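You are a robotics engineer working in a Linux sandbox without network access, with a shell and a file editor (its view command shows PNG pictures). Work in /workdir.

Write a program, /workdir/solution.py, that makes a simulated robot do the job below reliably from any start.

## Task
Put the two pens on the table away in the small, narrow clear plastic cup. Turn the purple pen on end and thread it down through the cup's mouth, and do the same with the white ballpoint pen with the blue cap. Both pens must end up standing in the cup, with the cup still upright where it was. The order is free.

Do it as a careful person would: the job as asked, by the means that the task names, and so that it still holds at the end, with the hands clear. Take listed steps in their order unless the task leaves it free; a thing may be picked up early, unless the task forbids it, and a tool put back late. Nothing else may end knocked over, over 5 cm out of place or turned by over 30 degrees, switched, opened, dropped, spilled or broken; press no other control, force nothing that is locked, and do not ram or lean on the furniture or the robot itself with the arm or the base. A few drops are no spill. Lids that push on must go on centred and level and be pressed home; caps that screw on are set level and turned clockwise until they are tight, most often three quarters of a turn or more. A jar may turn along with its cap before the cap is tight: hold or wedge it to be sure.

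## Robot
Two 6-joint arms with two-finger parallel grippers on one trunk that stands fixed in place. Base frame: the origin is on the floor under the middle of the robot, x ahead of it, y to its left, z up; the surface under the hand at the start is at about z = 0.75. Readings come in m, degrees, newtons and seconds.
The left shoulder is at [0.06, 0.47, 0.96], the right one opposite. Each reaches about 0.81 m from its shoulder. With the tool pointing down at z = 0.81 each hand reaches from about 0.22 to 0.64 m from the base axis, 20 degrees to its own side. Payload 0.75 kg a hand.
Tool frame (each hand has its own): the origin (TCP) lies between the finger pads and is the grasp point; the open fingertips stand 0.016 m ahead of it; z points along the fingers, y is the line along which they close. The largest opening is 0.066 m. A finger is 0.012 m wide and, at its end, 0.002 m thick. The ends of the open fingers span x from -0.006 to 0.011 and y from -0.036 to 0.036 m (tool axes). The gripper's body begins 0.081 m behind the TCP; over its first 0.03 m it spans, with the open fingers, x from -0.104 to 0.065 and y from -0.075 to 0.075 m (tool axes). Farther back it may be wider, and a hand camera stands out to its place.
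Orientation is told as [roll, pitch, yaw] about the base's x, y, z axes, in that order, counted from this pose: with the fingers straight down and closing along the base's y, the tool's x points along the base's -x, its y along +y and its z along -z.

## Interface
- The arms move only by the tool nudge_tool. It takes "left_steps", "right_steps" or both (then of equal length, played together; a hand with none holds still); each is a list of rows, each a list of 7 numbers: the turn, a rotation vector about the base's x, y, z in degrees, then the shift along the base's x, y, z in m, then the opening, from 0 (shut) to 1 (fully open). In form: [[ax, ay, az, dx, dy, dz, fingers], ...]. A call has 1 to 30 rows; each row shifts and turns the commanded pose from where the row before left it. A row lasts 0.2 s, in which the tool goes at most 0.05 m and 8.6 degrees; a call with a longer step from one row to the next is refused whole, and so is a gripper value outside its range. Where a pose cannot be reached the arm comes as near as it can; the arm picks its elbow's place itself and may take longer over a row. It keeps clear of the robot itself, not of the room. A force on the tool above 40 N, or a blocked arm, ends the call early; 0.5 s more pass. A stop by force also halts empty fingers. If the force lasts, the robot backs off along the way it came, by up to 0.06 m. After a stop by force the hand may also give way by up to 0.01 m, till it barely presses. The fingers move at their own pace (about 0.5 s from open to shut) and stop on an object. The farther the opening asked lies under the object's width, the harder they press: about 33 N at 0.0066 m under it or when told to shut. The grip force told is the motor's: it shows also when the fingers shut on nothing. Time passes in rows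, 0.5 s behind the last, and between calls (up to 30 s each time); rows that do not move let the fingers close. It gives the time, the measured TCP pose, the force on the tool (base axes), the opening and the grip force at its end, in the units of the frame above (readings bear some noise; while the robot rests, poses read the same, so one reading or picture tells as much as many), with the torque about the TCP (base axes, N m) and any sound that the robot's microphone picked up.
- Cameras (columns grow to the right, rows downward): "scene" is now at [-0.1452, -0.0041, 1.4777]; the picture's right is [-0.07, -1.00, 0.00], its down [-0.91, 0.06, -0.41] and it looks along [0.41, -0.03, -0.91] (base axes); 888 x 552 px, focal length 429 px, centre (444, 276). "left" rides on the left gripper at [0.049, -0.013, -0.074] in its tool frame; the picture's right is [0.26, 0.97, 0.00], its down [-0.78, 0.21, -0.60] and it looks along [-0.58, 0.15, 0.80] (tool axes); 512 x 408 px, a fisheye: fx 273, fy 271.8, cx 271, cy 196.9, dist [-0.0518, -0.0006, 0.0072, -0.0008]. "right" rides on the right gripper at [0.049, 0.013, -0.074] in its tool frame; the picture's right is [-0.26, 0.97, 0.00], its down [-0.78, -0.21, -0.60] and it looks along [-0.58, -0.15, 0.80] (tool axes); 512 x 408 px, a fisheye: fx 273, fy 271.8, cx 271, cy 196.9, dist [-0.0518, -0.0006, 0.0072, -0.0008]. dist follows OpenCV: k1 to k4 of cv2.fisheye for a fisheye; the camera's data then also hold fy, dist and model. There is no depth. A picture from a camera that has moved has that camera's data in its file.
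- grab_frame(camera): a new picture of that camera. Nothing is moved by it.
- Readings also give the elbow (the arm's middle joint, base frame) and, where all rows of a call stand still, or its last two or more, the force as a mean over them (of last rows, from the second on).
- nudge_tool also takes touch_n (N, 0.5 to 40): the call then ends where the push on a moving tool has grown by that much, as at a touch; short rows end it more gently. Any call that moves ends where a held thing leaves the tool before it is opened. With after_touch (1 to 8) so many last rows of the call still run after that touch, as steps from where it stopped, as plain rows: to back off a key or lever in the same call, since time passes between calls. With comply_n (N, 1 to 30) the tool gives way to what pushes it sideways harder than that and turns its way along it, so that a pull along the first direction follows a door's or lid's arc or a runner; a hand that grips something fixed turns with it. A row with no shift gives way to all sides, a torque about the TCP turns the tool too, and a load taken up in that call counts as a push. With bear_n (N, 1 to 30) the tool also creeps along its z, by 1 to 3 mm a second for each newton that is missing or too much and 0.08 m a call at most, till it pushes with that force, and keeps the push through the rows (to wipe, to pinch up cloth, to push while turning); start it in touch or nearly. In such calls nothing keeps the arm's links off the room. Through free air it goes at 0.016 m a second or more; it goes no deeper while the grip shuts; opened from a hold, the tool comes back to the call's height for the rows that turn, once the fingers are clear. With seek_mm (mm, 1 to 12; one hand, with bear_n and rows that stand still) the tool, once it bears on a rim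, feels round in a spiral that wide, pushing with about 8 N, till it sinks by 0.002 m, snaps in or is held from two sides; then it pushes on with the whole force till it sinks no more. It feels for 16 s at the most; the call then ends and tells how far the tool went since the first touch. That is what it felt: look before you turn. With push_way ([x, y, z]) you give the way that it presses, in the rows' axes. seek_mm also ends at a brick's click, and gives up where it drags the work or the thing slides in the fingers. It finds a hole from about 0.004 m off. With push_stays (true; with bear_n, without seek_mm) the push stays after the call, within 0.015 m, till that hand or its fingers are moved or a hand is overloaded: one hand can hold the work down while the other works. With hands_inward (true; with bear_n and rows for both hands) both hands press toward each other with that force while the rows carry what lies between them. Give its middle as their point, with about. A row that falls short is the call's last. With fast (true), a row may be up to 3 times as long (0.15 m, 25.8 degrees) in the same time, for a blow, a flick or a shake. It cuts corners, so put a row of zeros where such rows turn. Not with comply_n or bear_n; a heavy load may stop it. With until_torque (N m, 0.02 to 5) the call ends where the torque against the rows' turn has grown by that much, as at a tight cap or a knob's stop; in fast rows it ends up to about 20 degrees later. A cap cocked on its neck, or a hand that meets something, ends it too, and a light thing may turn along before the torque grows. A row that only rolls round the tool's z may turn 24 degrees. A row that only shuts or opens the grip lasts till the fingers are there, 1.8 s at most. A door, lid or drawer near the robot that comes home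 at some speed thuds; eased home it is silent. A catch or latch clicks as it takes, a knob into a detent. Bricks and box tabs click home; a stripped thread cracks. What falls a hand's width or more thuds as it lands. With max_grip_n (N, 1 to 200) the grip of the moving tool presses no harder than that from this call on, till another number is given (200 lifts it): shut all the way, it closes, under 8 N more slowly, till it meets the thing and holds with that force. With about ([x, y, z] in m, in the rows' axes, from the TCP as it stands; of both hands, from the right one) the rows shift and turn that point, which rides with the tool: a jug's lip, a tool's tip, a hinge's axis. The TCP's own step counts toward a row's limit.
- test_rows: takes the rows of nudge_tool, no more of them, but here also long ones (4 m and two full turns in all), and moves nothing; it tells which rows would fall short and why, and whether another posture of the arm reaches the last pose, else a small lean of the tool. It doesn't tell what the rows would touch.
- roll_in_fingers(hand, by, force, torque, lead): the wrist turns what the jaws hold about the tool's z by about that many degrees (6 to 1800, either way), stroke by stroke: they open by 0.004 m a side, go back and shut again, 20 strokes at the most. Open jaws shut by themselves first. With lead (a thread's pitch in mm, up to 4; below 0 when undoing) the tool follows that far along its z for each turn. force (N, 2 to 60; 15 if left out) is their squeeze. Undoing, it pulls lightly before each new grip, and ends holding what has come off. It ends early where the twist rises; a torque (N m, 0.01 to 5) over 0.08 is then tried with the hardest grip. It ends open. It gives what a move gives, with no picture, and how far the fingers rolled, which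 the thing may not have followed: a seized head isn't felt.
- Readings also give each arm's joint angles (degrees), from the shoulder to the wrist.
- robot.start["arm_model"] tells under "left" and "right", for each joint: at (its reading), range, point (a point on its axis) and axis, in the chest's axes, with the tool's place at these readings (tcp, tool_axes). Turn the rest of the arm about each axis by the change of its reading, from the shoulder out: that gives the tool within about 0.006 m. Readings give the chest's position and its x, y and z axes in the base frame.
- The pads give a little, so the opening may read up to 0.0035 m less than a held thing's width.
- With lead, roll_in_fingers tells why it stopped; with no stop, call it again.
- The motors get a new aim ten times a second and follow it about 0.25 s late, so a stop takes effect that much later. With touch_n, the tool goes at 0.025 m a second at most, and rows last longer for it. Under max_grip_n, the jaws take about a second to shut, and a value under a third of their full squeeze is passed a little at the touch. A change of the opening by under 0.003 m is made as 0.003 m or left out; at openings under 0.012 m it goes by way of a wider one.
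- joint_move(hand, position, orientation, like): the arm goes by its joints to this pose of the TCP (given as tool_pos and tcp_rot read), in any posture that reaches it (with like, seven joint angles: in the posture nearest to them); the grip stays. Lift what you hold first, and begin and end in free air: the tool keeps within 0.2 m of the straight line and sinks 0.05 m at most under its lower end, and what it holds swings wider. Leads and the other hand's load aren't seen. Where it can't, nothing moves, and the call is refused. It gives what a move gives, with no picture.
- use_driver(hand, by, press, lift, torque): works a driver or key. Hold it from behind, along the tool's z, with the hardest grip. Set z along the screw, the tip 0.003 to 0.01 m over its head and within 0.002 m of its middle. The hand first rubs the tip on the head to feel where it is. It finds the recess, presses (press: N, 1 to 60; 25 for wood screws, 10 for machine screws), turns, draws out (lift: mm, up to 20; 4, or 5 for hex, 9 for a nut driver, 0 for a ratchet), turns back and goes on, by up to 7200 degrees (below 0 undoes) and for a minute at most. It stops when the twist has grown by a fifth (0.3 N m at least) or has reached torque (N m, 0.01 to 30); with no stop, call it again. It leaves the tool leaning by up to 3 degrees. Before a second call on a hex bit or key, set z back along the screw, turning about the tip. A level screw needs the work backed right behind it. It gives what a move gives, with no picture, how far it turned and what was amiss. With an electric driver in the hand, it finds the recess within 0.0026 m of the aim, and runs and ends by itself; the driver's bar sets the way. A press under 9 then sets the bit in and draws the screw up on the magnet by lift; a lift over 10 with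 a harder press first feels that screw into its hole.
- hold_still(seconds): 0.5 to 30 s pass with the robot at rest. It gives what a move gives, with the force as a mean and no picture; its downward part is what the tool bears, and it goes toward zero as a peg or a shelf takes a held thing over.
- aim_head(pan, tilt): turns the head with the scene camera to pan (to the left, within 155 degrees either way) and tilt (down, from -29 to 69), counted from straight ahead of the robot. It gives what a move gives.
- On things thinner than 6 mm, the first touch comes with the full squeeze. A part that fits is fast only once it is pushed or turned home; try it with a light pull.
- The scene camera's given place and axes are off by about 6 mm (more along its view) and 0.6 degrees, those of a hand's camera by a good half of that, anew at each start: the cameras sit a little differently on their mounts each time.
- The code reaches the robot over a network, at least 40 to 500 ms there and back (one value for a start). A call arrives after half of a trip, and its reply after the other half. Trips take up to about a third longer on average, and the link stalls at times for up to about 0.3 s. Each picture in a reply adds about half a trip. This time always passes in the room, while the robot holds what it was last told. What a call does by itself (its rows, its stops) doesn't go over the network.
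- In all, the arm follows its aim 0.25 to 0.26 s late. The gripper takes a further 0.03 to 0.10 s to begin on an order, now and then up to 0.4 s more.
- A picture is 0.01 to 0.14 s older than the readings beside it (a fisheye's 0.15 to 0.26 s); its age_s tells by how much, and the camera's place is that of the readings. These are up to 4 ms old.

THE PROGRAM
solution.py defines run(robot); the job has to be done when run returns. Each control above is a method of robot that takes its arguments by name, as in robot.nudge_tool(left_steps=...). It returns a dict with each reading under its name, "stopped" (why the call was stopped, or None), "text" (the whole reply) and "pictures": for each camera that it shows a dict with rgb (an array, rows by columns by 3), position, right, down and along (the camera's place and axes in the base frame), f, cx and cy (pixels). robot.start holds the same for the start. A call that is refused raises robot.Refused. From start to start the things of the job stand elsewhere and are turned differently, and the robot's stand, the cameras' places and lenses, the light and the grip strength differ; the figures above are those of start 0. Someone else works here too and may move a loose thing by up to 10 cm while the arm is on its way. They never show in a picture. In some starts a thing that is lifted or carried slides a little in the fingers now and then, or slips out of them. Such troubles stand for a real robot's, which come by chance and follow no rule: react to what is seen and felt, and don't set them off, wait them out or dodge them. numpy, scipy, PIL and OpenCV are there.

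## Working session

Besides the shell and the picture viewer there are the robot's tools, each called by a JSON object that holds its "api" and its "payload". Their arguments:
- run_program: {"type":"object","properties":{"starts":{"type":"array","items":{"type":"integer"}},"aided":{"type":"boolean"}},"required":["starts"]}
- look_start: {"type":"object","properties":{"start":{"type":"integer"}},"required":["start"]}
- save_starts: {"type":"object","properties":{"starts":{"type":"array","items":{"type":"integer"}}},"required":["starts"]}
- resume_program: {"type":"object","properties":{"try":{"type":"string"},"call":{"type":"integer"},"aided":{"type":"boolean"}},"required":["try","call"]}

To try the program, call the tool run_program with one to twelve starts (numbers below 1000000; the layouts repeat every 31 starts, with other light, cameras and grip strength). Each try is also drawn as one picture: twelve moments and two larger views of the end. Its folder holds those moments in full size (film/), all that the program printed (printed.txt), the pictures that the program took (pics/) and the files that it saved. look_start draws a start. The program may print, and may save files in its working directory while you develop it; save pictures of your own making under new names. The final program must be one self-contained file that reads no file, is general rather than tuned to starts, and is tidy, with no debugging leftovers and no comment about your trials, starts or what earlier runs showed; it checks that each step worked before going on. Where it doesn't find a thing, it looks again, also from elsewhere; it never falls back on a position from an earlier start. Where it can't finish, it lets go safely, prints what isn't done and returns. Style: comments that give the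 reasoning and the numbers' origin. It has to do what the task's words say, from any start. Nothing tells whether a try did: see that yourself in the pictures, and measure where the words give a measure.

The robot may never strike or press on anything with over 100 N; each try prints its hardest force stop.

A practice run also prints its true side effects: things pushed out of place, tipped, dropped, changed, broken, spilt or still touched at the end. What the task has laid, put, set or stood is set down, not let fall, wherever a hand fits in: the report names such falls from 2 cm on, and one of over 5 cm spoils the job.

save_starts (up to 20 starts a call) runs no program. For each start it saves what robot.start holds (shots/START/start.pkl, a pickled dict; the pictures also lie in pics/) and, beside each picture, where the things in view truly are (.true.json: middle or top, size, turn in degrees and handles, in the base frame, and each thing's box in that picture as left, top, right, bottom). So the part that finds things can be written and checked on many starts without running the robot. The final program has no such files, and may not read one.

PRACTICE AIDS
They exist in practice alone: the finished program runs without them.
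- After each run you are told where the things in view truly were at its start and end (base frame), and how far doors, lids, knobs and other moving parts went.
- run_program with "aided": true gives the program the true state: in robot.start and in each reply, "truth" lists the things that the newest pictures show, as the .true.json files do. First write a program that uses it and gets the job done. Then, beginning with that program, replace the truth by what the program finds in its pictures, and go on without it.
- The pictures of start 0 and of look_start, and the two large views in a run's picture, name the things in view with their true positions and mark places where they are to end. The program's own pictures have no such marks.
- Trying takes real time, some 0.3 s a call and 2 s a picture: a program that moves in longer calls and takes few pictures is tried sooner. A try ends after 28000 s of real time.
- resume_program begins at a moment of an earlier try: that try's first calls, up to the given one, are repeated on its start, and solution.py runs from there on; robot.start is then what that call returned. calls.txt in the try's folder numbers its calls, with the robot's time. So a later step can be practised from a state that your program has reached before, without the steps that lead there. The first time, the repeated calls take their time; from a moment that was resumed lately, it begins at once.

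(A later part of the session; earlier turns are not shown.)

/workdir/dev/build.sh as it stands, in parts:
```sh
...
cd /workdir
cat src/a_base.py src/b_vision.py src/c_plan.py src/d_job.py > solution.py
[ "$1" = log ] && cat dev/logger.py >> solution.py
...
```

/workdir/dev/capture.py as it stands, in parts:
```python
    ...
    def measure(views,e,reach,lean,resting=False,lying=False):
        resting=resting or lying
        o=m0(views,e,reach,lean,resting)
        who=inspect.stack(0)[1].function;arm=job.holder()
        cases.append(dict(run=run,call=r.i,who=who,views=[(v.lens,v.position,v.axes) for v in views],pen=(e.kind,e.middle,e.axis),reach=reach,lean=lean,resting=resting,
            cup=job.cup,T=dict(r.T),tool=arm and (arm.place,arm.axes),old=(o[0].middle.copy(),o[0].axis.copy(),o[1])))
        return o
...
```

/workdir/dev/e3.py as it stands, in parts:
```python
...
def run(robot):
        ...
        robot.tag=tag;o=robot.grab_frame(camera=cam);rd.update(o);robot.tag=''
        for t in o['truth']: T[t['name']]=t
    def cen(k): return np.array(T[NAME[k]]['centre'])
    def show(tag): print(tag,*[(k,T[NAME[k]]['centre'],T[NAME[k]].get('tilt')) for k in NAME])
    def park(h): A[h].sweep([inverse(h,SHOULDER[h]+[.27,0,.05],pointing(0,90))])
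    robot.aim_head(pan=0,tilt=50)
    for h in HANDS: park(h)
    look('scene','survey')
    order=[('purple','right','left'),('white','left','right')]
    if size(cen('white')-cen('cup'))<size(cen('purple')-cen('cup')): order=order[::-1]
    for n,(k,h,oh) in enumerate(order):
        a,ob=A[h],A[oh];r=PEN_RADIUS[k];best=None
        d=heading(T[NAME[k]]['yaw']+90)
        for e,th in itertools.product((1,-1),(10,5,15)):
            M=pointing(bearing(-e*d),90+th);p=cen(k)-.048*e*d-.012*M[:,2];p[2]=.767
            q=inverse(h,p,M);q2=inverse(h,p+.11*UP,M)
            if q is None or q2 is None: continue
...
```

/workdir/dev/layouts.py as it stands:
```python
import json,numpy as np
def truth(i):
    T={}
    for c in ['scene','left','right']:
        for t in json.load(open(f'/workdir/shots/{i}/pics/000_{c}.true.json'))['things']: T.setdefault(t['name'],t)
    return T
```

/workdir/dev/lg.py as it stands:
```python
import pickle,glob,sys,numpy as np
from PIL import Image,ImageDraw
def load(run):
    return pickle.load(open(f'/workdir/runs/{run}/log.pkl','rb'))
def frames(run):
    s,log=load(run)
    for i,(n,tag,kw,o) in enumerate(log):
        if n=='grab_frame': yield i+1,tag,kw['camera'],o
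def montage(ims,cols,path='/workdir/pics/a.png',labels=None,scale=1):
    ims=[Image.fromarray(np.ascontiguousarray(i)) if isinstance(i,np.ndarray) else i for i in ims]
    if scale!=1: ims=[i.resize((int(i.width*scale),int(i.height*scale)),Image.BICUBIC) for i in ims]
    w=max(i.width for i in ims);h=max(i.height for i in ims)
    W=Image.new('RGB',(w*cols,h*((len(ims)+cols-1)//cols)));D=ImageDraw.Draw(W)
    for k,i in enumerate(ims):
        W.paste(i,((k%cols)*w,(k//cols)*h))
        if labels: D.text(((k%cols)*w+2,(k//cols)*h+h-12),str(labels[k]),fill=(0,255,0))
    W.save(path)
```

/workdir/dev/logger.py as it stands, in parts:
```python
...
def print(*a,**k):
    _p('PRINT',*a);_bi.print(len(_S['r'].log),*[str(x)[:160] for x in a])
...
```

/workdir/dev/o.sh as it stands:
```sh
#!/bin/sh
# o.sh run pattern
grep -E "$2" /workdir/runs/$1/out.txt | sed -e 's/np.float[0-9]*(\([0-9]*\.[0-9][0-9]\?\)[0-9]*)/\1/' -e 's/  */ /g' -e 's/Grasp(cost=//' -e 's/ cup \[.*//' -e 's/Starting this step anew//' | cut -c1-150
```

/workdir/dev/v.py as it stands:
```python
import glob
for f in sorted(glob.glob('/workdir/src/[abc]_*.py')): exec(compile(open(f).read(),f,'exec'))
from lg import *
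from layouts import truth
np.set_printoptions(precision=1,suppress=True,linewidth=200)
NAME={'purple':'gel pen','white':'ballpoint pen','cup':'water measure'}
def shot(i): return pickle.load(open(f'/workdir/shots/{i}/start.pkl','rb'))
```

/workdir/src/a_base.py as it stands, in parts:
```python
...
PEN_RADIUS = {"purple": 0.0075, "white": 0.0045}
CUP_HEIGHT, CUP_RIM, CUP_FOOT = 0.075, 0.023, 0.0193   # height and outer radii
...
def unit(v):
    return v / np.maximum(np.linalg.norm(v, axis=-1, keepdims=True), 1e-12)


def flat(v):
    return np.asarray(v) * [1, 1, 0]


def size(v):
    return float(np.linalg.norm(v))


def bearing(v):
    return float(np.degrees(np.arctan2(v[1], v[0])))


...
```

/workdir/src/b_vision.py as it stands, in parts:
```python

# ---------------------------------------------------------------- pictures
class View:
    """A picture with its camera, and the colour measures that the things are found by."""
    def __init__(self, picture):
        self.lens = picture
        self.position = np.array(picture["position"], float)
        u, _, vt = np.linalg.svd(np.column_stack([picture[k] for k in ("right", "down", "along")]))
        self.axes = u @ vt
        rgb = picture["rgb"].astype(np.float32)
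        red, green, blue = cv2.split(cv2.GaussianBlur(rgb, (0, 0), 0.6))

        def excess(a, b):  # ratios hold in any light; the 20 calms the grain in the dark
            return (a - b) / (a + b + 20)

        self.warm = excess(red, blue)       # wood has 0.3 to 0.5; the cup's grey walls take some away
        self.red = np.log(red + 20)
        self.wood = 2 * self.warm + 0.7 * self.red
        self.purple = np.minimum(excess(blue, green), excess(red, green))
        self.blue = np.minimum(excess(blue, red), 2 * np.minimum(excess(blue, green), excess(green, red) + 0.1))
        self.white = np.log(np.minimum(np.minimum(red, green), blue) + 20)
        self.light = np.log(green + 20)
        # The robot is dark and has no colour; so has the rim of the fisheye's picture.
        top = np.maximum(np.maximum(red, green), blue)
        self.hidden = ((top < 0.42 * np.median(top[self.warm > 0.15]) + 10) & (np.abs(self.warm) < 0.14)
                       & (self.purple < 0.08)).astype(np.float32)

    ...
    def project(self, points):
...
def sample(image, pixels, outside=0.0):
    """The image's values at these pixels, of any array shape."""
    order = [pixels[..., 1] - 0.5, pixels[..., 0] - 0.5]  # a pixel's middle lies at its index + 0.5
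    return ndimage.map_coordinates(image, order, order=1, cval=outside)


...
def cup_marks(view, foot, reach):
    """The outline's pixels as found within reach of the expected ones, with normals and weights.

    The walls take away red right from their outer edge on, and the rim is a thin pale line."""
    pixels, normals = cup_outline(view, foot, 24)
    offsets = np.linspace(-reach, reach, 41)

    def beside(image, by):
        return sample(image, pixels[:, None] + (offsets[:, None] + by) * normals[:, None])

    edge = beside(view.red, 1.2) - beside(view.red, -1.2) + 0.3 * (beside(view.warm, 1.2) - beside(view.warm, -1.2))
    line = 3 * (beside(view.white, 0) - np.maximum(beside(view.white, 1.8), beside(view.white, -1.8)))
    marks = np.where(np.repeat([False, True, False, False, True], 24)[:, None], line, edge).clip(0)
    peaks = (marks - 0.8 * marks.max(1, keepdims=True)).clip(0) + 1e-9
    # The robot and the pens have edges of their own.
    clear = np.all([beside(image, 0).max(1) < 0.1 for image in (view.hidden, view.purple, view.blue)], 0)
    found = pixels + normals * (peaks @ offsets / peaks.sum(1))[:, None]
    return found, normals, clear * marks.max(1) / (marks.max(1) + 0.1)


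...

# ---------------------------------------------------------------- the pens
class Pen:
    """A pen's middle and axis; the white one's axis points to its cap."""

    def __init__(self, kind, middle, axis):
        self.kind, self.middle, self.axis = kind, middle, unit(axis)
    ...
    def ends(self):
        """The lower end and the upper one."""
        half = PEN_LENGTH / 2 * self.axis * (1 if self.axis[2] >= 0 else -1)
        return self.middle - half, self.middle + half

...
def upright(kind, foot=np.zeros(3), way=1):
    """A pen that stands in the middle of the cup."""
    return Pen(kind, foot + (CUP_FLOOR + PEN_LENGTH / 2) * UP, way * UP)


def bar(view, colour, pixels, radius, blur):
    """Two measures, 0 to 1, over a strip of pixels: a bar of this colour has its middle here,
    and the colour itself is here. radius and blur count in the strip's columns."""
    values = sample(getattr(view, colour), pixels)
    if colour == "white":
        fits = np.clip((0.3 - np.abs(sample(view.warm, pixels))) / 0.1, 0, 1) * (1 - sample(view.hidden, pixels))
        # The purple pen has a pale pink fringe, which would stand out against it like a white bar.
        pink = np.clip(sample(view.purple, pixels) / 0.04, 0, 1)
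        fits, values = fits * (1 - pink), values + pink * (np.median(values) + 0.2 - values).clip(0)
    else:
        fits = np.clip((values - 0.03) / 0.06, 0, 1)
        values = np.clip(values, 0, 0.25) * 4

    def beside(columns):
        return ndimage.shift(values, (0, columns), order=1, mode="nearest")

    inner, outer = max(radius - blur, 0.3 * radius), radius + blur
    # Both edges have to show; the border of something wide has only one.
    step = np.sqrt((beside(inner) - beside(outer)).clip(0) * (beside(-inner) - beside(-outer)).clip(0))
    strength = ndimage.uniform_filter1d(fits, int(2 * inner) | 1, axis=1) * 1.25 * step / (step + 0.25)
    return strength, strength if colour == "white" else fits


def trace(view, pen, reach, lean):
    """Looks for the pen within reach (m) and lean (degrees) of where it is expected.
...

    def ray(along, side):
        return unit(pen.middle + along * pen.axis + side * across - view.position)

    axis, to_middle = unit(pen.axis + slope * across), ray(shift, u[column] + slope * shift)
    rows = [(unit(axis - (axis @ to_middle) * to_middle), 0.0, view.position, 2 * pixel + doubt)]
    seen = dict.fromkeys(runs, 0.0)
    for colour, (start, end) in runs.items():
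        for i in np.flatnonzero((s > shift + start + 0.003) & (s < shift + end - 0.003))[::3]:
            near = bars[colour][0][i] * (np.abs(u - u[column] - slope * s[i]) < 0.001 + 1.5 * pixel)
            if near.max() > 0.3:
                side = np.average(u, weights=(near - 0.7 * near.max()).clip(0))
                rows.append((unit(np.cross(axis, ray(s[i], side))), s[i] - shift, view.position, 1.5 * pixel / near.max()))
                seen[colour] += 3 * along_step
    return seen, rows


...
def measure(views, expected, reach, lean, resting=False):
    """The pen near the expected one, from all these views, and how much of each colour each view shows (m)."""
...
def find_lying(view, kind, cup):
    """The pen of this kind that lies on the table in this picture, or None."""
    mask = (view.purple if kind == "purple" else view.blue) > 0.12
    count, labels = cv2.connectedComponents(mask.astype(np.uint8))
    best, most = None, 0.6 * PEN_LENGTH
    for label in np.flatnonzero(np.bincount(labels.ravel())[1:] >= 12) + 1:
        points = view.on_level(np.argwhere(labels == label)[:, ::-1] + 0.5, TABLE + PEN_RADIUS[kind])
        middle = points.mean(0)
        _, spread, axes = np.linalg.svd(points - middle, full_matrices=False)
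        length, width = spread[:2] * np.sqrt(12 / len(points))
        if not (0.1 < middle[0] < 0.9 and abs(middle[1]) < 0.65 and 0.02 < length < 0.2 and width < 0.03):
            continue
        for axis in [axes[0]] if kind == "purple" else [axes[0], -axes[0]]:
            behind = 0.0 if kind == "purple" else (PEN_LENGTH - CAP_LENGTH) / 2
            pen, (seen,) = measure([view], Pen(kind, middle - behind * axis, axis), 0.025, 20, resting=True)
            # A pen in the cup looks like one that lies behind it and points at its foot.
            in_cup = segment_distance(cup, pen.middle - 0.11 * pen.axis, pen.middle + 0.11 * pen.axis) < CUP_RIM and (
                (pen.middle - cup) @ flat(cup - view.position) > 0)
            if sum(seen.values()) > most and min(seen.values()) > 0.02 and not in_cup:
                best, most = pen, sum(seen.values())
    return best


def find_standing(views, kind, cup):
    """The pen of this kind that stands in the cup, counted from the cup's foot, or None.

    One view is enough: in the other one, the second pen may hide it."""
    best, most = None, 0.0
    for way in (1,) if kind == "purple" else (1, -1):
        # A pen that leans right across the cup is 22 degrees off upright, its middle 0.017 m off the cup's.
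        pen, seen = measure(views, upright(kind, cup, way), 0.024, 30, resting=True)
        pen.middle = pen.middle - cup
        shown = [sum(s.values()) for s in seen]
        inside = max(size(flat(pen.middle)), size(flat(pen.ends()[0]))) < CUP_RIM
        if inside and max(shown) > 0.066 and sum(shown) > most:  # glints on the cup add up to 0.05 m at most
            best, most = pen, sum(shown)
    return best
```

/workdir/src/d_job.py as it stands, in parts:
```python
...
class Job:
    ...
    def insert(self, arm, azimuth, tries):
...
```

```bash
cd /workdir && rm cap/008_* && sed -i "s/arm=job.holder()/arm=next((a for a in job.arms.values() if a.held),None)/" dev/capture.py && (python3 dev/capture.py 008_start2 008_start24 008_start0 > /tmp/c1.txt 2>&1 &  python3 dev/capture.py 008_start12 008_start28 008_start1 > /tmp/c2.txt 2>&1; wait); cat /tmp/c1.txt /tmp/c2.txt; python3 dev/ev.py white 009_start12 009_start51 009_start41; python3 dev/ev.py purple; dev/o.sh 009_start12 "anchor|cup |white" | head -40
```

```text
008_start2 28 123 123
008_start24 28 120 120
008_start0 107 545 545
008_start12 32 165 165
008_start28 28 131 131
008_start1 112 524 524
008_start0 5 unseen 1 err [4.8 5.6] jit [1.3 2. ] white [57. 96.]
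008_start1 5 unseen 1 err [3.5 4.1] jit [1.4 1.8] white [51. 82.]
008_start12 6 unseen 0 err [ 8.1 10.3] jit [1.3 3. ] white [64.8 89.4]
008_start2 5 unseen 1 err [1.6 2.1] jit [1.8 2.5] white [23. 87.]
008_start24 5 unseen 1 err [1.6 2.5] jit [1.5 2.5] white [ 3. 87.]
008_start28 7 unseen 0 err [3.2 4.4] jit [1.1 2.4] white [27.  83.5]
009_start12 6 unseen 0 err [ 7.8 11. ] jit [1.3 2. ] white [65.4 85.8]
    48 [-9.  -7.5  3.8] [125.4 -34.3  20.6] [[45, 48], [42, 84]] [-39.   38.6 178.5]
    52 [-8.1 -5.7  4.8] [125.2 -33.1  19.3] [[48, 78], [45, 75]] [ -0.3  13.8 127.4]
    56 [-5.6 -3.6  4.3] [125.  -31.2  18.5] [[48, 54], [45, 81]] [ 3.   0.3 94.9]
    60 [-5.  -3.1  2.6] [126.1 -31.   18.8] [[45, 57], [45, 81]] [-0.9  0.6 90.2]
    66 [-4.  -3.4  3.8] [125.6 -31.2  19.3] [[45, 60], [45, 96]] [-1.6  0.1 60.3]
    72 [-5.2 -3.3  4.2] [124.9 -31.3  18. ] [[45, 78], [33, 96]] [ 1.4  6.7 26.7]
009_start35 6 unseen 0 err [2.1 3.8] jit [1.8 3. ] white [57.6 86.4]
009_start38 5 unseen 0 err [1.9 2.1] jit [0.6 0.6] white [63.  76.5]
009_start41 6 unseen 1 err [1.5 2.5] jit [1.7 2.7] white [45.  89.2]
    85 [-0.7  0.4  0.9] [131.5   1.3  49.5] [[48, 27], [45, 84]] [ -1.4  23.4 170.7]
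    90 [-0.   0.2 -0.6] [133.2   2.7  49.8] [[48, 48], [45, 90]] [ -5.5  20.5 126. ]
    94 [-0.3 -0.2  1.4] [132.8   0.1  49.3] [[45, 45], [45, 90]] [-4.   8.2 95. ]
    97 [-0.1 -0.2  1.4] [132.2  -0.7  49.2] [[30, 48], [45, 87]] [-2.7  8.9 93. ]
    103 [-1.2 -0.5  2.2] [132.4  -2.   48.5] [[39, 39], [45, 90]] [-3.3  6.5 61.8]
    109 [0.9 0.1 3.2] [131.   -0.9  48.8] [[0, 9], [30, 87]] [ 2.1  7.3 27.8]
009_start42 5 unseen 0 err [2.  3.7] jit [2.3 2.8] white [48. 87.]
009_start48 13 unseen 0 err [2.5 3.3] jit [5.5 9.5] white [47.5 19.6]
009_start51 5 unseen 2 err [2.3 3.1] jit [2.1 2.1] white [42.  82.5]
    84 [0.9 0.5 4.5] [114.1   7.8  53.9] [[48, 36], [39, 90]] [  7.4  19.5 186.3]
    89 [0.7 0.5 1.3] [115.7   6.4  55.1] [[48, 51], [36, 81]] [ -4.   19.6 125. ]
    92 [0.7 1.2 2.8] [114.    5.1  55. ] [[45, 33], [39, 84]] [-3.3  9.7 95.4]
    98 [-1.9  0.5  3.7] [113.    3.7  53.8] [[0, 18], [36, 87]] [-2.2  7.2 62.3]
    104 [-3.8  1.  -0.7] [116.8   1.7  56. ] [[0, 3], [9, 60]] [-2.4  4.7 25.1]
009_start57 5 unseen 0 err [3.  3.3] jit [0.8 1.2] white [49.5 87. ]
ALL err 3.40 7.69 jit 2.19 6.78
008_start0 7 unseen 0 err [2.6 3.3] jit [1.1 1.5] white [140. 140.]
008_start1 5 unseen 0 err [1.4 1.9] jit [1.4 2.5] white [132.8 135.8]
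008_start12 7 unseen 0 err [2.4 3.9] jit [1.2 2.3] white [135.  133.8]
008_start2 5 unseen 0 err [2.7 3.4] jit [2.2 3.9] white [141.  146.2]
008_start24 5 unseen 0 err [1.4 1.6] jit [1.3 2.3] white [144.  148.5]
008_start28 5 unseen 0 err [2.1 2.9] jit [1.6 2.6] white [132. 135.]
009_start12 5 unseen 0 err [1.5 1.9] jit [1.4 2.3] white [135.8 135.8]
009_start35 5 unseen 0 err [1.9 2.3] jit [1.4 1.8] white [138.8 144.8]
009_start38 5 unseen 0 err [1.6 2.3] jit [1.4 2.6] white [129.  128.2]
009_start41 5 unseen 0 err [2.  2.5] jit [1.1 1.9] white [137.2 144. ]
009_start42 5 unseen 0 err [1.3 1.9] jit [1.  1.9] white [132.8 138. ]
009_start48 6 unseen 0 err [1.1 1.7] jit [0.9 1.6] white [125.4 122.4]
009_start51 5 unseen 0 err [2.2 2.7] jit [1.  1.5] white [141.8 137.2]
009_start57 6 unseen 0 err [2.3 3.4] jit [2.2 3.9] white [135. 147.]
ALL err 1.91 3.35 jit 1.37 2.58
[4] cup 0.75 [432.9 122.6] 0.32
[4] pick white [457.5 187.1] 1.50, hand='left', end=1, slant=10)
[6] cup 0.73 [432.5 122.2] 0.14
[7] hover white d [ 11.8 -14.4 0. ] turn 358.7 [[27, 87]]
[10] hover white d [1.4 2.5 0. ] turn -0.0 [[0, 90]]
[24] cup 0.75 [432.8 122.4] 0.32
[24] pick white [461.3 184.8] 2.06, hand='left', end=1, slant=10)
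[26] cup 0.73 [432.4 122.3] 0.14
[27] hover white d [ 12.4 -14.2 0. ] turn 358.5 [[30, 87]]
[30] hover white d [1.7 1.9 0. ] turn -0.0 [[0, 90]]
[43] cup 0.75 [432.9 122.6] 0.14
[45] anchor 0.66 [-9.1 -5.4 0.7] [2.6 0.9 1.6]
[48] see_held white tip [-39. 38.6 178.5] lean [ 0.8 -3.2] dtip [-35.2 9.5 1.4] [[45, 48], [42, 84]] ERR [-9. -7.5 3.8]
[52] see_held white tip [ -0.3 13.8 127.4] lean [-0.6 1.2] dtip [1.1 1.4 0.3] [[48, 78], [45, 75]] ERR [-8.1 -5.7 4.8]
[56] see_held white tip [ 3. 0.3 94.9] lean [0.3 2.4] dtip [1.7 0.9 0.2] [[48, 54], [45, 81]] ERR [-5.6 -3.6 4.3]
[60] see_held white tip [-0.9 0.6 90.2] lean [0.7 1.8] dtip [ 0.3 -0.2 -1.1] [[45, 57], [45, 81]] ERR [-5. -3.1 2.6]
[66] see_held white tip [-1.6 0.1 60.3] lean [0.4 1.2] dtip [-0.2 -0.6 0.5] [[45, 60], [45, 96]] ERR [-4. -3.4 3.8]
[72] see_held white tip [ 1.4 6.7 26.7] lean [0.4 1.6] dtip [-0.2 1.2 0.7] [[45, 78], [33, 96]] ERR [-5.2 -3.3 4.2]
[80] find_standing white tip [13. 7.3 3.5] lean [-7.9 0.3] dtip [13. 7.3 0. ] [[0, 63], [0, 42]] ERR [-1.9 -2.3 -0.7]
[80] find_standing white tip [3.2 7.8 3.5] lean [-0.6 -0.4] dtip [3.2 7.8 0. ] [[33, 81], [12, 96]] ERR [-2.5 -2.7 -0. ]
[82] cup 0.76 [432.5 122.5] 0.32
[84] cup 0.76 [431.6 122.4] 0.14
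[102] cup 0.76 [431.6 122.2] 0.32
[104] cup 0.75 [431.8 122.3] 0.14
[122] cup 0.75 [432.1 122.5] 0.32
[124] cup 0.76 [431.8 122.4] 0.14
[143] cup 0.75 [431.8 122.4] 0.32
[146] cup 0.76 [431.8 122.4] 0.14
[163] cup 0.76 [431.8 122.4] 0.32
[166] cup 0.75 [431.4 122.4] 0.14
[184] cup 0.76 [431.6 122.3] 0.32
[187] cup 0.75 [432.3 122.6] 0.14
[203] cup 0.75 [431.8 122.4] 0.14
[205] anchor 0.68 [-17.4 14.6 -1.9] [-0.3 -2.3 -0.9]
[207] find_standing white tip [12.2 9.9 3.5] lean [-4.5 -1.4] dtip [12.2 9.9 0. ] [[0, 51], [0, 45]] ERR [ 1.5 -1.9 -0.2]
[207] find_standing white tip [5.9 8.1 3.5] lean [ 0.1 -0. ] dtip [5.9 8.1 0. ] [[30, 90], [9, 96]] ERR [ 0.9 -2. -0. ]
[210] see_held purple tip [-43.8 -20.3 181.2] lean [ 3.4 -4.7] dtip [-23.2 8.5 2.8] [[138], [138]] ERR [-1.6 -3.3 2.3]
[215] see_held purple tip [-11.8 -13.8 125.9] lean [ 0.8 -2.2] dtip [ 0.3 0.9 -1.1] [[135], [132]] ERR [-0.7 -1.6 0.3]
[218] see_held purple tip [-1.5 -5.1 92. ] lean [-0.1 -2.1] dtip [ 0.2 0.2 -1. ] [[132], [138]] ERR [-0.6 -1.7 -0.6]
[224] see_held purple tip [-0.3 -1.9 60.8] lean [-0.4 -2.3] dtip [ 0.2 0.6 -0.5] [[135], [138]] ERR [ 0.2 -0.8 -0.8]
```

```bash
cd /workdir && cp -r src /tmp/src_009 && python3 - <<'E'
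p='src/b_vision.py';s=open(p).read()
s=s.replace("""        self.white = np.log(np.minimum(np.minimum(red, green), blue) + 20)
""","""        self.pale = np.log(np.minimum(np.minimum(red, green), blue) + 20)
        self.white = self.pale - KW * np.abs(self.warm)  # in the shade, white is no lighter than wood, only less warm
        self.wood_warm = np.median(self.warm[self.warm > 0.15])
""")
s=s.replace("beside(view.white, 0) - np.maximum(beside(view.white, 1.8), beside(view.white, -1.8))","beside(view.pale, 0) - np.maximum(beside(view.pale, 1.8), beside(view.pale, -1.8))")
s=s.replace("fits = np.clip((0.3 - np.abs(sample(view.warm, pixels))) / 0.1, 0, 1)","fits = np.clip((KF * view.wood_warm - np.abs(sample(view.warm, pixels))) / 0.1, 0, 1)")
s=s.replace("# ---------------------------------------------------------------- pictures","import os;KW=float(os.environ.get('KW',2));KF=float(os.environ.get('KF',.9))\n# ---------------------------------------------------------------- pictures")
open(p,'w').write(s)
E
for kw in 0 1 2 3; do for kf in 0.8 0.95; do echo KW $kw KF $kf; KW=$kw KF=$kf python3 dev/ev.py white | grep -E "ALL|start48|start24|start2 "; done; done
```

```text
KW 0 KF 0.8
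008_start2 5 unseen 1 err [1.6 2.1] jit [1.7 2.4] white [23. 87.]
008_start24 5 unseen 1 err [1.5 2.3] jit [1.2 2.1] white [ 3. 87.]
009_start48 13 unseen 6 err [2.4 3.2] jit [2.2 4.8] white [57.  0.]
ALL err 3.47 7.74 jit 1.45 3.01
KW 0 KF 0.95
008_start2 5 unseen 1 err [1.6 2.1] jit [1.8 2.5] white [23. 87.]
008_start24 5 unseen 1 err [1.6 2.4] jit [1.3 2.3] white [ 3. 87.]
009_start48 13 unseen 7 err [2.3 3.3] jit [4.8 4.8] white [60.8  0. ]
ALL err 3.50 7.78 jit 1.49 2.98
KW 1 KF 0.8
008_start2 5 unseen 1 err [1.6 2.1] jit [1.8 2.3] white [23. 87.]
008_start24 5 unseen 1 err [1.5 2.2] jit [1.6 2.2] white [ 3. 87.]
009_start48 13 unseen 7 err [2.2 3.2] jit [4.6 4.6] white [67.5  0. ]
ALL err 3.45 7.72 jit 1.51 3.03
KW 1 KF 0.95
008_start2 5 unseen 1 err [1.6 2.1] jit [1.8 2.3] white [23. 87.]
008_start24 5 unseen 1 err [1.5 2.3] jit [1.3 2.4] white [ 3. 87.]
009_start48 13 unseen 7 err [2.3 3.3] jit [4.7 4.7] white [68.2  0. ]
ALL err 3.47 7.75 jit 1.49 3.00
KW 2 KF 0.8
008_start2 5 unseen 1 err [1.6 2.1] jit [1.8 2.3] white [24. 87.]
008_start24 5 unseen 1 err [2.2 3.8] jit [5.1 7.8] white [ 7. 87.]
009_start48 13 unseen 7 err [2.3 3.2] jit [4.7 4.7] white [75.8  0. ]
ALL err 3.48 7.71 jit 1.69 3.15
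KW 2 KF 0.95
008_start2 5 unseen 1 err [1.6 2.1] jit [1.7 2.3] white [24. 87.]
008_start24 5 unseen 1 err [2.2 3.8] jit [5.1 7.6] white [ 7. 87.]
009_start48 13 unseen 6 err [2.5 3.2] jit [2.4 4.7] white [78.6  1.2]
ALL err 3.48 7.73 jit 1.67 3.04
KW 3 KF 0.8
008_start2 5 unseen 1 err [1.6 2.1] jit [1.8 2.3] white [25. 87.]
008_start24 5 unseen 1 err [2.2 3.8] jit [5.1 7.8] white [ 9. 87.]
009_start48 13 unseen 7 err [2.3 3.3] jit [4.7 4.7] white [81.  0.]
ALL err 3.47 7.71 jit 1.70 3.22
KW 3 KF 0.95
008_start2 5 unseen 1 err [1.6 2.1] jit [1.7 2.2] white [25. 87.]
008_start24 5 unseen 1 err [2.2 3.8] jit [5.1 7.6] white [ 9. 87.]
009_start48 13 unseen 6 err [2.4 3.3] jit [2.4 4.6] white [81.6  1.2]
ALL err 3.48 7.75 jit 1.69 3.05
```

```bash
cd /workdir && cat > /tmp/b2.py <<'E'
import sys;sys.path.insert(0,'/workdir/dev')
exec(open('/workdir/dev/v.py').read())
np.set_printoptions(precision=2)
for f in sorted(glob.glob('/workdir/cap/*.pkl')):
    cs=[c for c in pickle.load(open(f,'rb')) if c['who']=='see_held' and c['pen'][0]=='white']
    c=cs[2];out=[]
    for lens,p,a in c['views']:
        v=View(lens);v.position,v.axes=p,a
        pen=Pen('white',*c['old'][:2]);s=np.linspace(-.065,.01,30)[:,None]
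        ac=unit(np.cross(pen.axis,pen.middle-v.position))
        on=v.project(pen.middle+s*pen.axis);off=v.project(np.vstack([pen.middle+s*pen.axis+k*ac for k in(-.012,.012)]))
        out+=[v.wood_warm,*[np.median(sample(im,px)) for im in (v.warm,v.pale) for px in (on,off)]]
    print(f[13:-4],np.array(out[:5]),np.array(out[5:]))
E
python3 /tmp/b2.py
```

```text
008_start0 [0.33 0.04 0.07 5.54 4.98] [0.28 0.09 0.42 5.38 4.62]
008_start1 [0.38 0.06 0.07 5.5  5.15] [0.28 0.12 0.32 5.17 4.57]
008_start12 [ 0.31 -0.01 -0.01  5.49  5.25] [0.33 0.07 0.11 5.16 4.31]
008_start2 [0.3  0.11 0.06 5.05 5.01] [0.29 0.09 0.33 5.4  4.93]
008_start24 [ 0.35  0.05 -0.01  4.85  5.36] [0.27 0.09 0.38 5.2  4.52]
008_start28 [0.35 0.07 0.06 5.37 5.38] [0.34 0.04 0.35 5.5  4.65]
009_start12 [ 0.31 -0.   -0.01  5.52  5.19] [0.33 0.07 0.09 5.12 4.29]
009_start35 [ 0.35 -0.01 -0.    5.21  4.98] [ 0.32 -0.01  0.36  5.32  4.46]
009_start38 [0.38 0.07 0.09 5.32 4.98] [0.35 0.08 0.4  5.   4.47]
009_start41 [0.37 0.09 0.09 5.32 5.17] [0.33 0.07 0.37 5.21 4.44]
009_start42 [0.36 0.06 0.01 5.37 5.48] [0.27 0.12 0.45 5.1  4.38]
009_start48 [0.35 0.12 0.42 4.81 4.35] [0.22 0.23 0.41 4.53 4.48]
009_start51 [0.35 0.05 0.03 5.28 5.22] [0.3  0.12 0.41 5.14 4.53]
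009_start57 [0.33 0.01 0.07 5.57 5.38] [0.31 0.06 0.38 5.41 4.66]
```

```bash
cd /workdir && sed -i 's/(KF \* view.wood_warm - np.abs/(KF - np.abs/; /self.wood_warm/d' src/b_vision.py && for kw in 0 1 1.5 2; do for kf in 0.3 0.35; do echo KW $kw KF $kf; KW=$kw KF=$kf python3 dev/ev.py white | grep -E "ALL|start48|start24"; done; done; cat /tmp/st.py
```

```text
KW 0 KF 0.3
008_start24 5 unseen 1 err [1.6 2.5] jit [1.5 2.5] white [ 3. 87.]
009_start48 13 unseen 0 err [2.5 3.3] jit [5.5 9.5] white [47.5 19.6]
ALL err 3.40 7.69 jit 2.19 6.78
KW 0 KF 0.35
008_start24 5 unseen 1 err [1.6 2.4] jit [1.8 2.7] white [ 3. 87.]
009_start48 13 unseen 0 err [2.6 3.4] jit [ 6.8 11.6] white [50.5 37.4]
ALL err 3.41 7.69 jit 2.46 9.02
KW 1 KF 0.3
008_start24 5 unseen 1 err [1.5 2.4] jit [1.5 2.7] white [ 3. 87.]
009_start48 13 unseen 0 err [2.1 2.5] jit [2.9 5.3] white [66.3 50.2]
ALL err 3.29 7.66 jit 1.70 3.18
KW 1 KF 0.35
008_start24 5 unseen 1 err [1.6 2.5] jit [1.6 2.8] white [ 3. 87.]
009_start48 13 unseen 0 err [2.  2.7] jit [3.3 5.4] white [70.4 68.5]
ALL err 3.29 7.67 jit 1.78 3.69
KW 1.5 KF 0.3
008_start24 5 unseen 1 err [2.1 3.3] jit [4.4 6. ] white [ 4. 87.]
009_start48 13 unseen 0 err [2.  2.6] jit [2.5 4.2] white [72.8 57.3]
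ALL err 3.29 7.66 jit 1.75 3.09
KW 1.5 KF 0.35
008_start24 5 unseen 1 err [2.1 3.3] jit [4.4 6. ] white [ 4. 87.]
009_start48 13 unseen 0 err [1.9 2.8] jit [2.5 3.4] white [77.7 77.7]
ALL err 3.28 7.66 jit 1.76 3.34
KW 2 KF 0.3
008_start24 5 unseen 1 err [2.2 3.8] jit [5.2 7.5] white [ 7. 87.]
009_start48 13 unseen 0 err [1.9 2.6] jit [2.4 3.6] white [78.5 64.4]
ALL err 3.28 7.65 jit 1.77 3.07
KW 2 KF 0.35
008_start24 5 unseen 1 err [2.2 3.8] jit [5.2 7.5] white [ 7. 87.]
009_start48 13 unseen 0 err [1.9 2.8] jit [2.4 3.5] white [81.8 80.7]
ALL err 3.28 7.66 jit 1.78 3.21
import sys;sys.path.insert(0,'/workdir/dev')
exec(open('/workdir/dev/v.py').read())
_m=measure
def measure(*a,**k):
    o=_m(*a,**k);L.append([[round(x*1e3) for x in y.values()] for y in o[1]]);return o
for run,i,ph,ps,sh,tw,c,T in pickle.load(open('/tmp/stand.pkl','rb')):
    vs=[View(ph).moved(sh,tw),View(ps)];line=f'{run[9:]} {i}'
    for k in PEN_RADIUS:
        L=[];p=find_standing(vs,k,c);inside=k in T and size(flat(T[k]))<.025 and T[k][2]<.09
        line+=f' | {k[0]} {"IN " if inside else "out"} '+('none' if p is None else str((p.middle-T[k])*1e3) if inside else 'FALSE')+('  MISS' if inside and p is None else '')+(f' {L}' if k=='white' else '')
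    print(line)
```

```bash
cd /workdir && python3 - <<'E'
p='src/b_vision.py';s=open(p).read()
s=s.replace("""    step = np.sqrt((beside(inner) - beside(outer)).clip(0) * (beside(-inner) - beside(-outer)).clip(0))
""","""    step = np.sqrt((beside(inner) - beside(outer)).clip(0) * (beside(-inner) - beside(-outer)).clip(0))
    if colour == "white" and KD: step = step + KD*np.sqrt((beside(inner) - beside(outer)).clip(None,0) * (beside(-inner) - beside(-outer)).clip(None,0))
""")
s=s.replace("""        for i in np.flatnonzero((s > shift + start + 0.003) & (s < shift + end - 0.003))[::3]:
""","""        marks = []
        for i in np.flatnonzero((s > shift + start + 0.003) & (s < shift + end - 0.003))[::3]:
""")
s=s.replace("""                rows.append((unit(np.cross(axis, ray(s[i], side))), s[i] - shift, view.position, 1.5 * pixel / near.max()))
                seen[colour] += 3 * along_step
""","""                marks.append((unit(np.cross(axis, ray(s[i], side))), s[i] - shift, view.position, 1.5 * pixel / near.max()))
        if len(marks) >= KM:  # fewer may be glints or grain
            rows += marks
            seen[colour] = 3 * along_step * len(marks)
""")
s=s.replace("import os;","import os;KD=float(os.environ.get('KD',0));KM=float(os.environ.get('KM',4));")
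open(p,'w').write(s)
E
export KF=0.35 KW=1.5; for kd in 0 0.5 1; do for km in 4 6; do echo KD $kd KM $km; KD=$kd KM=$km python3 dev/ev.py white | grep -E "ALL|start48|start24|start2 |start28"; done; done
```

```text
KD 0 KM 4
008_start2 5 unseen 1 err [1.6 2.1] jit [1.8 2.3] white [24. 87.]
008_start24 5 unseen 1 err [2.1 3.3] jit [4.4 6. ] white [ 4. 87.]
008_start28 7 unseen 0 err [3.2 4.4] jit [1.1 2.4] white [34.5 80. ]
009_start48 13 unseen 0 err [1.9 2.8] jit [2.5 3.4] white [77.7 77.7]
ALL err 3.28 7.66 jit 1.76 3.34
KD 0 KM 6
008_start2 5 unseen 1 err [1.6 2.1] jit [1.8 2.3] white [24. 87.]
008_start24 5 unseen 1 err [1.7 2.5] jit [2.5 2.9] white [ 0. 87.]
008_start28 7 unseen 0 err [3.2 4.4] jit [1.1 2.5] white [34.5 80.5]
009_start48 13 unseen 0 err [1.9 2.8] jit [2.5 3.4] white [77.7 77.7]
ALL err 3.26 7.66 jit 1.68 3.25
KD 0.5 KM 4
008_start2 5 unseen 1 err [1.5 2.1] jit [1.6 2.3] white [33. 87.]
008_start24 5 unseen 1 err [1.6 2.7] jit [2.  3.7] white [16. 87.]
008_start28 7 unseen 0 err [3.1 4.4] jit [1.1 2.4] white [36.5 80.5]
009_start48 13 unseen 0 err [1.8 2.6] jit [2.6 3.5] white [78.3 78.3]
ALL err 3.18 7.57 jit 1.71 3.44
KD 0.5 KM 6
008_start2 5 unseen 1 err [1.5 2.1] jit [1.6 2.3] white [33. 87.]
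008_start24 5 unseen 1 err [1.6 2.7] jit [2.  3.7] white [16. 87.]
008_start28 7 unseen 0 err [3.1 4.4] jit [1.9 4.4] white [33.5 80.5]
009_start48 13 unseen 0 err [1.8 2.6] jit [2.6 3.5] white [78.3 78.3]
ALL err 3.19 7.57 jit 1.79 3.47
KD 1 KM 4
008_start2 5 unseen 1 err [1.5 2.1] jit [1.5 2.1] white [34. 87.]
008_start24 5 unseen 1 err [1.8 2.9] jit [2.9 4.9] white [29. 87.]
008_start28 7 unseen 0 err [3.  4.4] jit [1.2 2.6] white [47.5 83. ]
009_start48 13 unseen 0 err [1.8 2.5] jit [2.6 3.6] white [79.4 79.1]
ALL err 3.16 7.55 jit 1.78 3.49
KD 1 KM 6
008_start2 5 unseen 1 err [1.5 2.1] jit [1.5 2.1] white [34. 87.]
008_start24 5 unseen 1 err [1.8 2.9] jit [2.9 4.9] white [29. 87.]
008_start28 7 unseen 0 err [3.  4.4] jit [1.2 2.6] white [47.5 83. ]
009_start48 13 unseen 0 err [1.8 2.5] jit [2.6 3.6] white [79.4 79.1]
ALL err 3.16 7.55 jit 1.78 3.49
```

```bash
cd /workdir && python3 - <<'E'
import re
p='src/b_vision.py';s=open(p).read()
s=re.sub(r"import os;.*\n","",s)
s=re.sub(r'    if colour == "white" and KD.*\n',"",s)
s=s.replace("KW *","1.5 *").replace("(KF -","(0.35 -").replace(">= KM:",">= 6:")
open(p,'w').write(s)
E
grep -n "KW\|KF\|KD\|KM" src/b_vision.py
cat > dev/ly.py <<'E'
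"""find_lying and the hover measure on all saved starts and captured cases."""
import sys;sys.path.insert(0,'/workdir/dev')
exec(open('/workdir/dev/v.py').read())
from multiprocessing import Pool
def one(i):
    s=shot(i);v=View(s['pictures']['scene']);T=truth(i);out=[]
    cup=np.array(T[NAME['cup']]['centre']);cup[2]=.75
    for k in PEN_RADIUS:
        p=find_lying(v,k,cup);t=T[NAME[k]]
        out.append((k,None) if p is None else (k,round(size(p.middle-t['centre'])*1e3),round((bearing(p.axis)-t['yaw'])%360)))
    return i,out
if __name__=='__main__':
    print(Pool(2).map(one,range(40)))
E
sed -n 1,12p dev/layouts.py; python3 dev/ly.py 2>&1 | tail -3 | sed "s/'purple', /p/g; s/'white', /w/g; s/[][(]//g"; python3 /tmp/st.py | cut -c1-170
```

```text
import json,numpy as np
def truth(i):
    T={}
    for c in ['scene','left','right']:
        for t in json.load(open(f'/workdir/shots/{i}/pics/000_{c}.true.json'))['things']: T.setdefault(t['name'],t)
    return T
0, p10, 91), w12, 90)), 1, p8, 90), w16, 91)), 2, p7, 90), w7, 90)), 3, p6, 92), w9, 90)), 4, p2, 90), w8, 90)), 5, p4, 90), w1, 90)), 6, p10, 269), w11, 90)), 7, p14, 270), w13, 89)), 8, p5, 90), w7, 91)), 9, p10, 91), w10, 90)), 10, p1, 90), w1, 89)), 11, p5, 270), w4, 90)), 12, p24, 269), w19, 90)), 13, p3, 270), w6, 89)), 14, p7, 90), w6, 90)), 15, p12, 270), w9, 91)), 16, p8, 270), w10, 90)), 17, p7, 270), w9, 90)), 18, p12, 91), w9, 91)), 19, p3, 90), w1, 91)), 20, p7, 270), w7, 89)), 21, p14, 90), w15, 90)), 22, p6, 270), w8, 91)), 23, p10, 270), w8, 90)), 24, p12, 91), w9, 90)), 25, p11, 90), w14, 90)), 26, p9, 271), w8, 91)), 27, p9, 270), w14, 90)), 28, p10, 89), w10, 89)), 29, p17, 270), w13, 89)), 30, p10, 270), w17, 89)), 31, p17, 90), w17, 89)), 32, p7, 90), w8, 90)), 33, p16, 91), w16, 90)), 34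, p11, 90), w13, 90)), 35, p18, 89), w16, 89)), 36, p18, 90), w18, 90)), 37, p11, 270), w9, 90)), 38, p14, 90), w15, 89)), 39, p17, 90), w19, 90))
0 29 | p out none | w out none [[[0, 21], [0, 30]], [[0, 18], [0, 51]]]
0 70 | p IN  [-0.   1.5 -0. ] | w out none [[[0, 0], [0, 48]], [[0, 0], [0, 0]]]
0 97 | p IN  [ 0.2  0.9 -0. ] | w out none [[[0, 0], [0, 51]], [[0, 0], [0, 0]]]
0 129 | p IN  [-0.2  0.7 -0. ] | w IN  [ 0.4  1.  -0. ] [[[0, 0], [0, 75]], [[0, 0], [0, 99]]]
0 135 | p IN  [ 4.4  0.8 -0. ] | w IN  [ 0.1  0.9 -0. ] [[[0, 81], [0, 78]], [[0, 93], [0, 99]]]
0 173 | p IN  [ 0.   1.4 -0. ] | w IN  [ 0.3  1.8 -0. ] [[[0, 0], [0, 87]], [[0, 0], [0, 99]]]
1 28 | p out none | w out none [[[0, 39], [0, 30]], [[0, 0], [0, 51]]]
1 57 | p IN  [-0.4  0.2 -0. ] | w out FALSE [[[0, 0], [0, 48]], [[0, 0], [0, 78]]]
1 81 | p IN  [ 2.2  0.9 -0. ] | w out FALSE [[[0, 0], [0, 45]], [[0, 0], [0, 81]]]
1 112 | p IN  [ 1.9  0.7 -0. ] | w IN  [ 0.8 -0.6 -0.3] [[[0, 0], [0, 60]], [[0, 90], [0, 96]]]
1 118 | p IN  [ 0.2  1.2 -0. ] | w IN  [ 0.3 -0.1 -0. ] [[[0, 42], [0, 63]], [[0, 93], [0, 96]]]
1 154 | p IN  [ 2.3  1.  -0. ] | w IN  [ 0.8 -0.4 -0.1] [[[0, 0], [0, 51]], [[0, 87], [0, 96]]]
2 28 | p out none | w out none [[[0, 0], [0, 42]], [[0, 0], [0, 36]]]
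2 59 | p IN  [ 1.1 -0.1 -0. ] | w out FALSE [[[0, 48], [0, 84]], [[0, 0], [0, 0]]]
2 89 | p IN  [ 0.8  0.1 -0. ] | w out FALSE [[[0, 0], [0, 72]], [[0, 0], [0, 0]]]
2 119 | p IN  [ 0.7  0.2 -0. ] | w IN  [-1.5  1.1 -0.1] [[[0, 0], [54, 87]], [[0, 21], [0, 99]]]
12 29 | p out none | w out none [[[0, 0], [0, 48]], [[0, 24], [0, 36]]]
12 64 | p out none | w IN  [ 2.8  0.4 -1.9] [[[0, 54], [0, 87]], [[0, 99], [0, 99]]]
12 70 | p out none | w IN  [ 2.1  0.7 -1.8] [[[0, 69], [0, 78]], [[48, 90], [0, 99]]]
12 101 | p out none | w IN  [ 2.1  0.7 -1.9] [[[0, 63], [0, 60]], [[45, 93], [0, 99]]]
12 127 | p out none | w IN  [ 1.5  0.1 -1.7] [[[0, 75], [0, 84]], [[48, 90], [0, 99]]]
12 161 | p out none | w out none [[[0, 21], [0, 27]], [[0, 0], [0, 0]]]
24 31 | p out none | w out none [[[0, 30], [0, 27]], [[0, 0], [0, 18]]]
24 57 | p IN  [-0.2  1.2 -0. ] | w out FALSE [[[0, 0], [0, 75]], [[0, 0], [0, 0]]]
24 85 | p IN  [ 0.5  1.1 -0. ] | w out FALSE [[[0, 0], [0, 78]], [[0, 0], [0, 0]]]
24 116 | p IN  [-0.2  0.7 -0. ] | w IN  [ 3.5  0.  -0. ] [[[0, 0], [54, 87]], [[0, 0], [0, 99]]]
28 30 | p out none | w out none [[[0, 0], [0, 39]], [[0, 30], [0, 48]]]
28 68 | p out none | w IN  [ 0.4  1.2 -0. ] [[[51, 30], [54, 87]], [[0, 51], [0, 96]]]
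28 95 | p out none | w IN  [ 0.6  1.2 -0. ] [[[51, 87], [54, 87]], [[0, 48], [0, 96]]]
28 127 | p IN  [-0.8  1.  -0. ] | w IN  [-1.3  2.3 -0. ] [[[51, 87], [54, 87]], [[0, 54], [0, 96]]]
```

```bash
cd /workdir && python3 - <<'E'
p='src/b_vision.py';s=open(p).read()
old=s[s.index("        pen, seen = measure(views, upright(kind, cup, way)"):s.index("    return best\n",s.index("def find_standing"))]
new='''        pen = measure(views, upright(kind, cup, way), 0.024, 30, resting=True)[0]
        # Only the upper half counts, since a strip of the cup's wall can pass for the white barrel.
        shown = [MARK_STEP * sum(s * pen.axis[2] > 0 for _, s, _, _ in trace(view, pen, 0.008, 5)[1]) for view in views]
        pen.middle = pen.middle - cup
        inside = max(size(flat(pen.middle)), size(flat(pen.ends()[0]))) < CUP_RIM
        if inside and max(shown) > 0.045 and sum(shown) > most:
            best, most = pen, sum(shown)
'''
s=s.replace(old,new)
s=s.replace("seen[colour] = 3 * along_step * len(marks)","seen[colour] = MARK_STEP * len(marks)").replace("- 0.003))[::3]:","- 0.003))[::round(MARK_STEP / along_step)]:")
s=s.replace("# ---------------------------------------------------------------- the pens\n","# ---------------------------------------------------------------- the pens\nMARK_STEP = 0.003  # a pen's middle line is marked about once in two pixels\n\n\n")
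open(p,'w').write(s)
E
cat > dev/st.py <<'E'
"""find_standing on all captured views of the cup (also with a pen in hand: then only the other kind)."""
import sys;sys.path.insert(0,'/workdir/dev')
exec(open('/workdir/dev/v.py').read())
from multiprocessing import Pool
src=open('/workdir/src/b_vision.py').read();exec(src[src.index('def find_standing'):].replace("        pen.middle = pen.middle - cup","        L.append([round(x*1e3) for x in shown])\n        pen.middle = pen.middle - cup"))
def one(f):
    global L
    done=set();out=[]
    for c in pickle.load(open(f,'rb')):
        if len(c['views'])<2 or c['who']=='see_held' or c['call'] in done or len(done)>3: continue
        done.add(c['call']);views=[]
        for lens,p,a in c['views']:
            v=View(lens);v.position,v.axes=p,a;views.append(v)
        cup=np.array(c['T'][NAME['cup']].get('centre',[0,0,0]));cup[2]=.75;line=f"{c['run']} {c['call']}"
        for k in PEN_RADIUS:
            t=np.array(c['T'].get(NAME[k],{}).get('centre',[0,0,0]))-cup;inside=size(flat(t))<.025 and t[2]<.09
            L=[];p=find_standing(views,k,c['cup'])
            line+=f' | {k[0]} {"IN " if inside else "out"} '+('none' if p is None else '%.1f'%(size(p.middle-t)*1e3) if inside else 'FALSE')+(' MISS' if inside and p is None else '')+f' {L}'
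        out.append(line)
    return '\n'.join(out)
if __name__=='__main__': print('\n'.join(Pool(2).map(one,[f for f in sorted(glob.glob('/workdir/cap/*.pkl')) if len(sys.argv)<2 or sys.argv[1] in f])))
E
python3 dev/st.py | sed 's/_start/ /; s/, /,/g'
```

```text
008 0 71 | p IN  1.5 [[72,75]] | w out none [[0,0],[0,0]]
008 0 98 | p IN  0.9 [[72,72]] | w out none [[0,0],[0,0]]
008 0 130 | p IN  0.6 [[72,72]] | w IN  0.9 [[0,12],[0,75]]
008 0 136 | p IN  4.5 [[0,72]] | w IN  0.9 [[15,12],[72,75]]
008 1 58 | p IN  0.4 [[72,75]] | w out FALSE [[0,0],[0,60]]
008 1 82 | p IN  2.4 [[72,72]] | w out FALSE [[0,0],[0,63]]
008 1 113 | p IN  2.1 [[72,72]] | w IN  1.0 [[0,15],[69,69]]
008 1 119 | p IN  1.2 [[0,75]] | w IN  0.4 [[0,12],[72,72]]
008 12 65 | p out none [[0,0]] | w IN  3.5 [[12,12],[75,75]]
008 12 71 | p out none [[0,0]] | w IN  2.8 [[15,12],[72,75]]
008 12 73 | p out none [[0,0]] | w IN  2.8 [[15,12],[72,75]]
008 12 75 | p out none [[0,0]] | w IN  2.8 [[15,12],[72,75]]
008 2 60 | p IN  1.1 [[72,72]] | w out none [[0,12],[0,0]]
008 2 90 | p IN  0.7 [[72,72]] | w out none [[0,0],[0,0]]
008 2 120 | p IN  0.8 [[72,72]] | w IN  5.4 [[0,66],[0,75]]
008 24 58 | p IN  1.1 [[72,75]] | w out none [[0,12],[0,0]]
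008 24 86 | p IN  1.2 [[72,72]] | w out none [[0,12],[0,0]]
008 24 117 | p IN  0.7 [[72,72]] | w IN  5.1 [[0,69],[0,72]]
008 28 69 | p out none [[0,0]] | w IN  8.0 [[54,69],[51,72]]
008 28 96 | p out none [[0,0]] | w IN  1.3 [[66,66],[27,75]]
008 28 128 | p IN  1.3 [[72,72]] | w IN  2.7 [[66,66],[36,75]]
009 12 80 | p out none [[0,0]] | w IN  3.5 [[15,12],[63,75]]
009 12 207 | p out none [[0,0]] | w IN  2.0 [[12,12],[72,75]]
009 12 238 | p IN  0.1 [[72,72]] | w IN  0.9 [[0,12],[72,27]]
009 35 79 | p out none [[0,0]] | w IN  1.7 [[15,15],[66,75]]
009 35 102 | p out none [[0,0]] | w IN  1.0 [[15,12],[72,72]]
009 35 134 | p IN  0.2 [[72,75]] | w IN  6.0 [[0,12],[72,75]]
009 38 79 | p out none [[0,0]] | w IN  0.9 [[15,12],[72,72]]
009 38 104 | p out none [[0,0]] | w IN  0.8 [[15,12],[63,75]]
009 38 136 | p IN  1.9 [[72,75]] | w IN  2.4 [[0,12],[72,75]]
009 41 56 | p IN  0.5 [[72,75]] | w out none [[3,12],[0,0]]
009 41 82 | p IN  0.2 [[72,72]] | w out none [[0,12],[0,0]]
009 41 117 | p IN  0.8 [[72,72]] | w IN  1.4 [[0,12],[0,75]]
009 42 53 | p out none [[0,0]] | w IN  0.2 [[69,60],[21,72]]
009 42 96 | p out none [[0,0]] | w IN  0.4 [[66,57],[24,75]]
009 42 127 | p IN  0.3 [[69,72]] | w IN  1.2 [[66,63],[0,18]]
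009 48 57 | p IN  0.5 [[72,72]] | w out none [[0,9],[0,0]]
009 48 82 | p IN  0.6 [[72,72]] | w out none [[0,6],[0,0]]
009 48 124 | p IN  0.5 [[72,72]] | w out none [[0,9],[0,0]]
009 48 161 | p IN  2.0 [[75,72]] | w IN  1.3 [[60,66],[15,72]]
009 51 56 | p IN  0.8 [[72,72]] | w out none [[15,12],[0,0]]
009 51 81 | p IN  0.2 [[72,75]] | w out none [[0,12],[0,0]]
009 51 112 | p IN  0.7 [[72,72]] | w IN  4.7 [[0,15],[0,75]]
009 57 55 | p out none [[0,0]] | w IN  1.3 [[66,69],[66,75]]
009 57 80 | p out none [[0,0]] | w IN  2.8 [[69,69],[21,66]]
009 57 115 | p IN  3.4 [[0,75]] | w IN  0.4 [[66,66],[24,75]]
```

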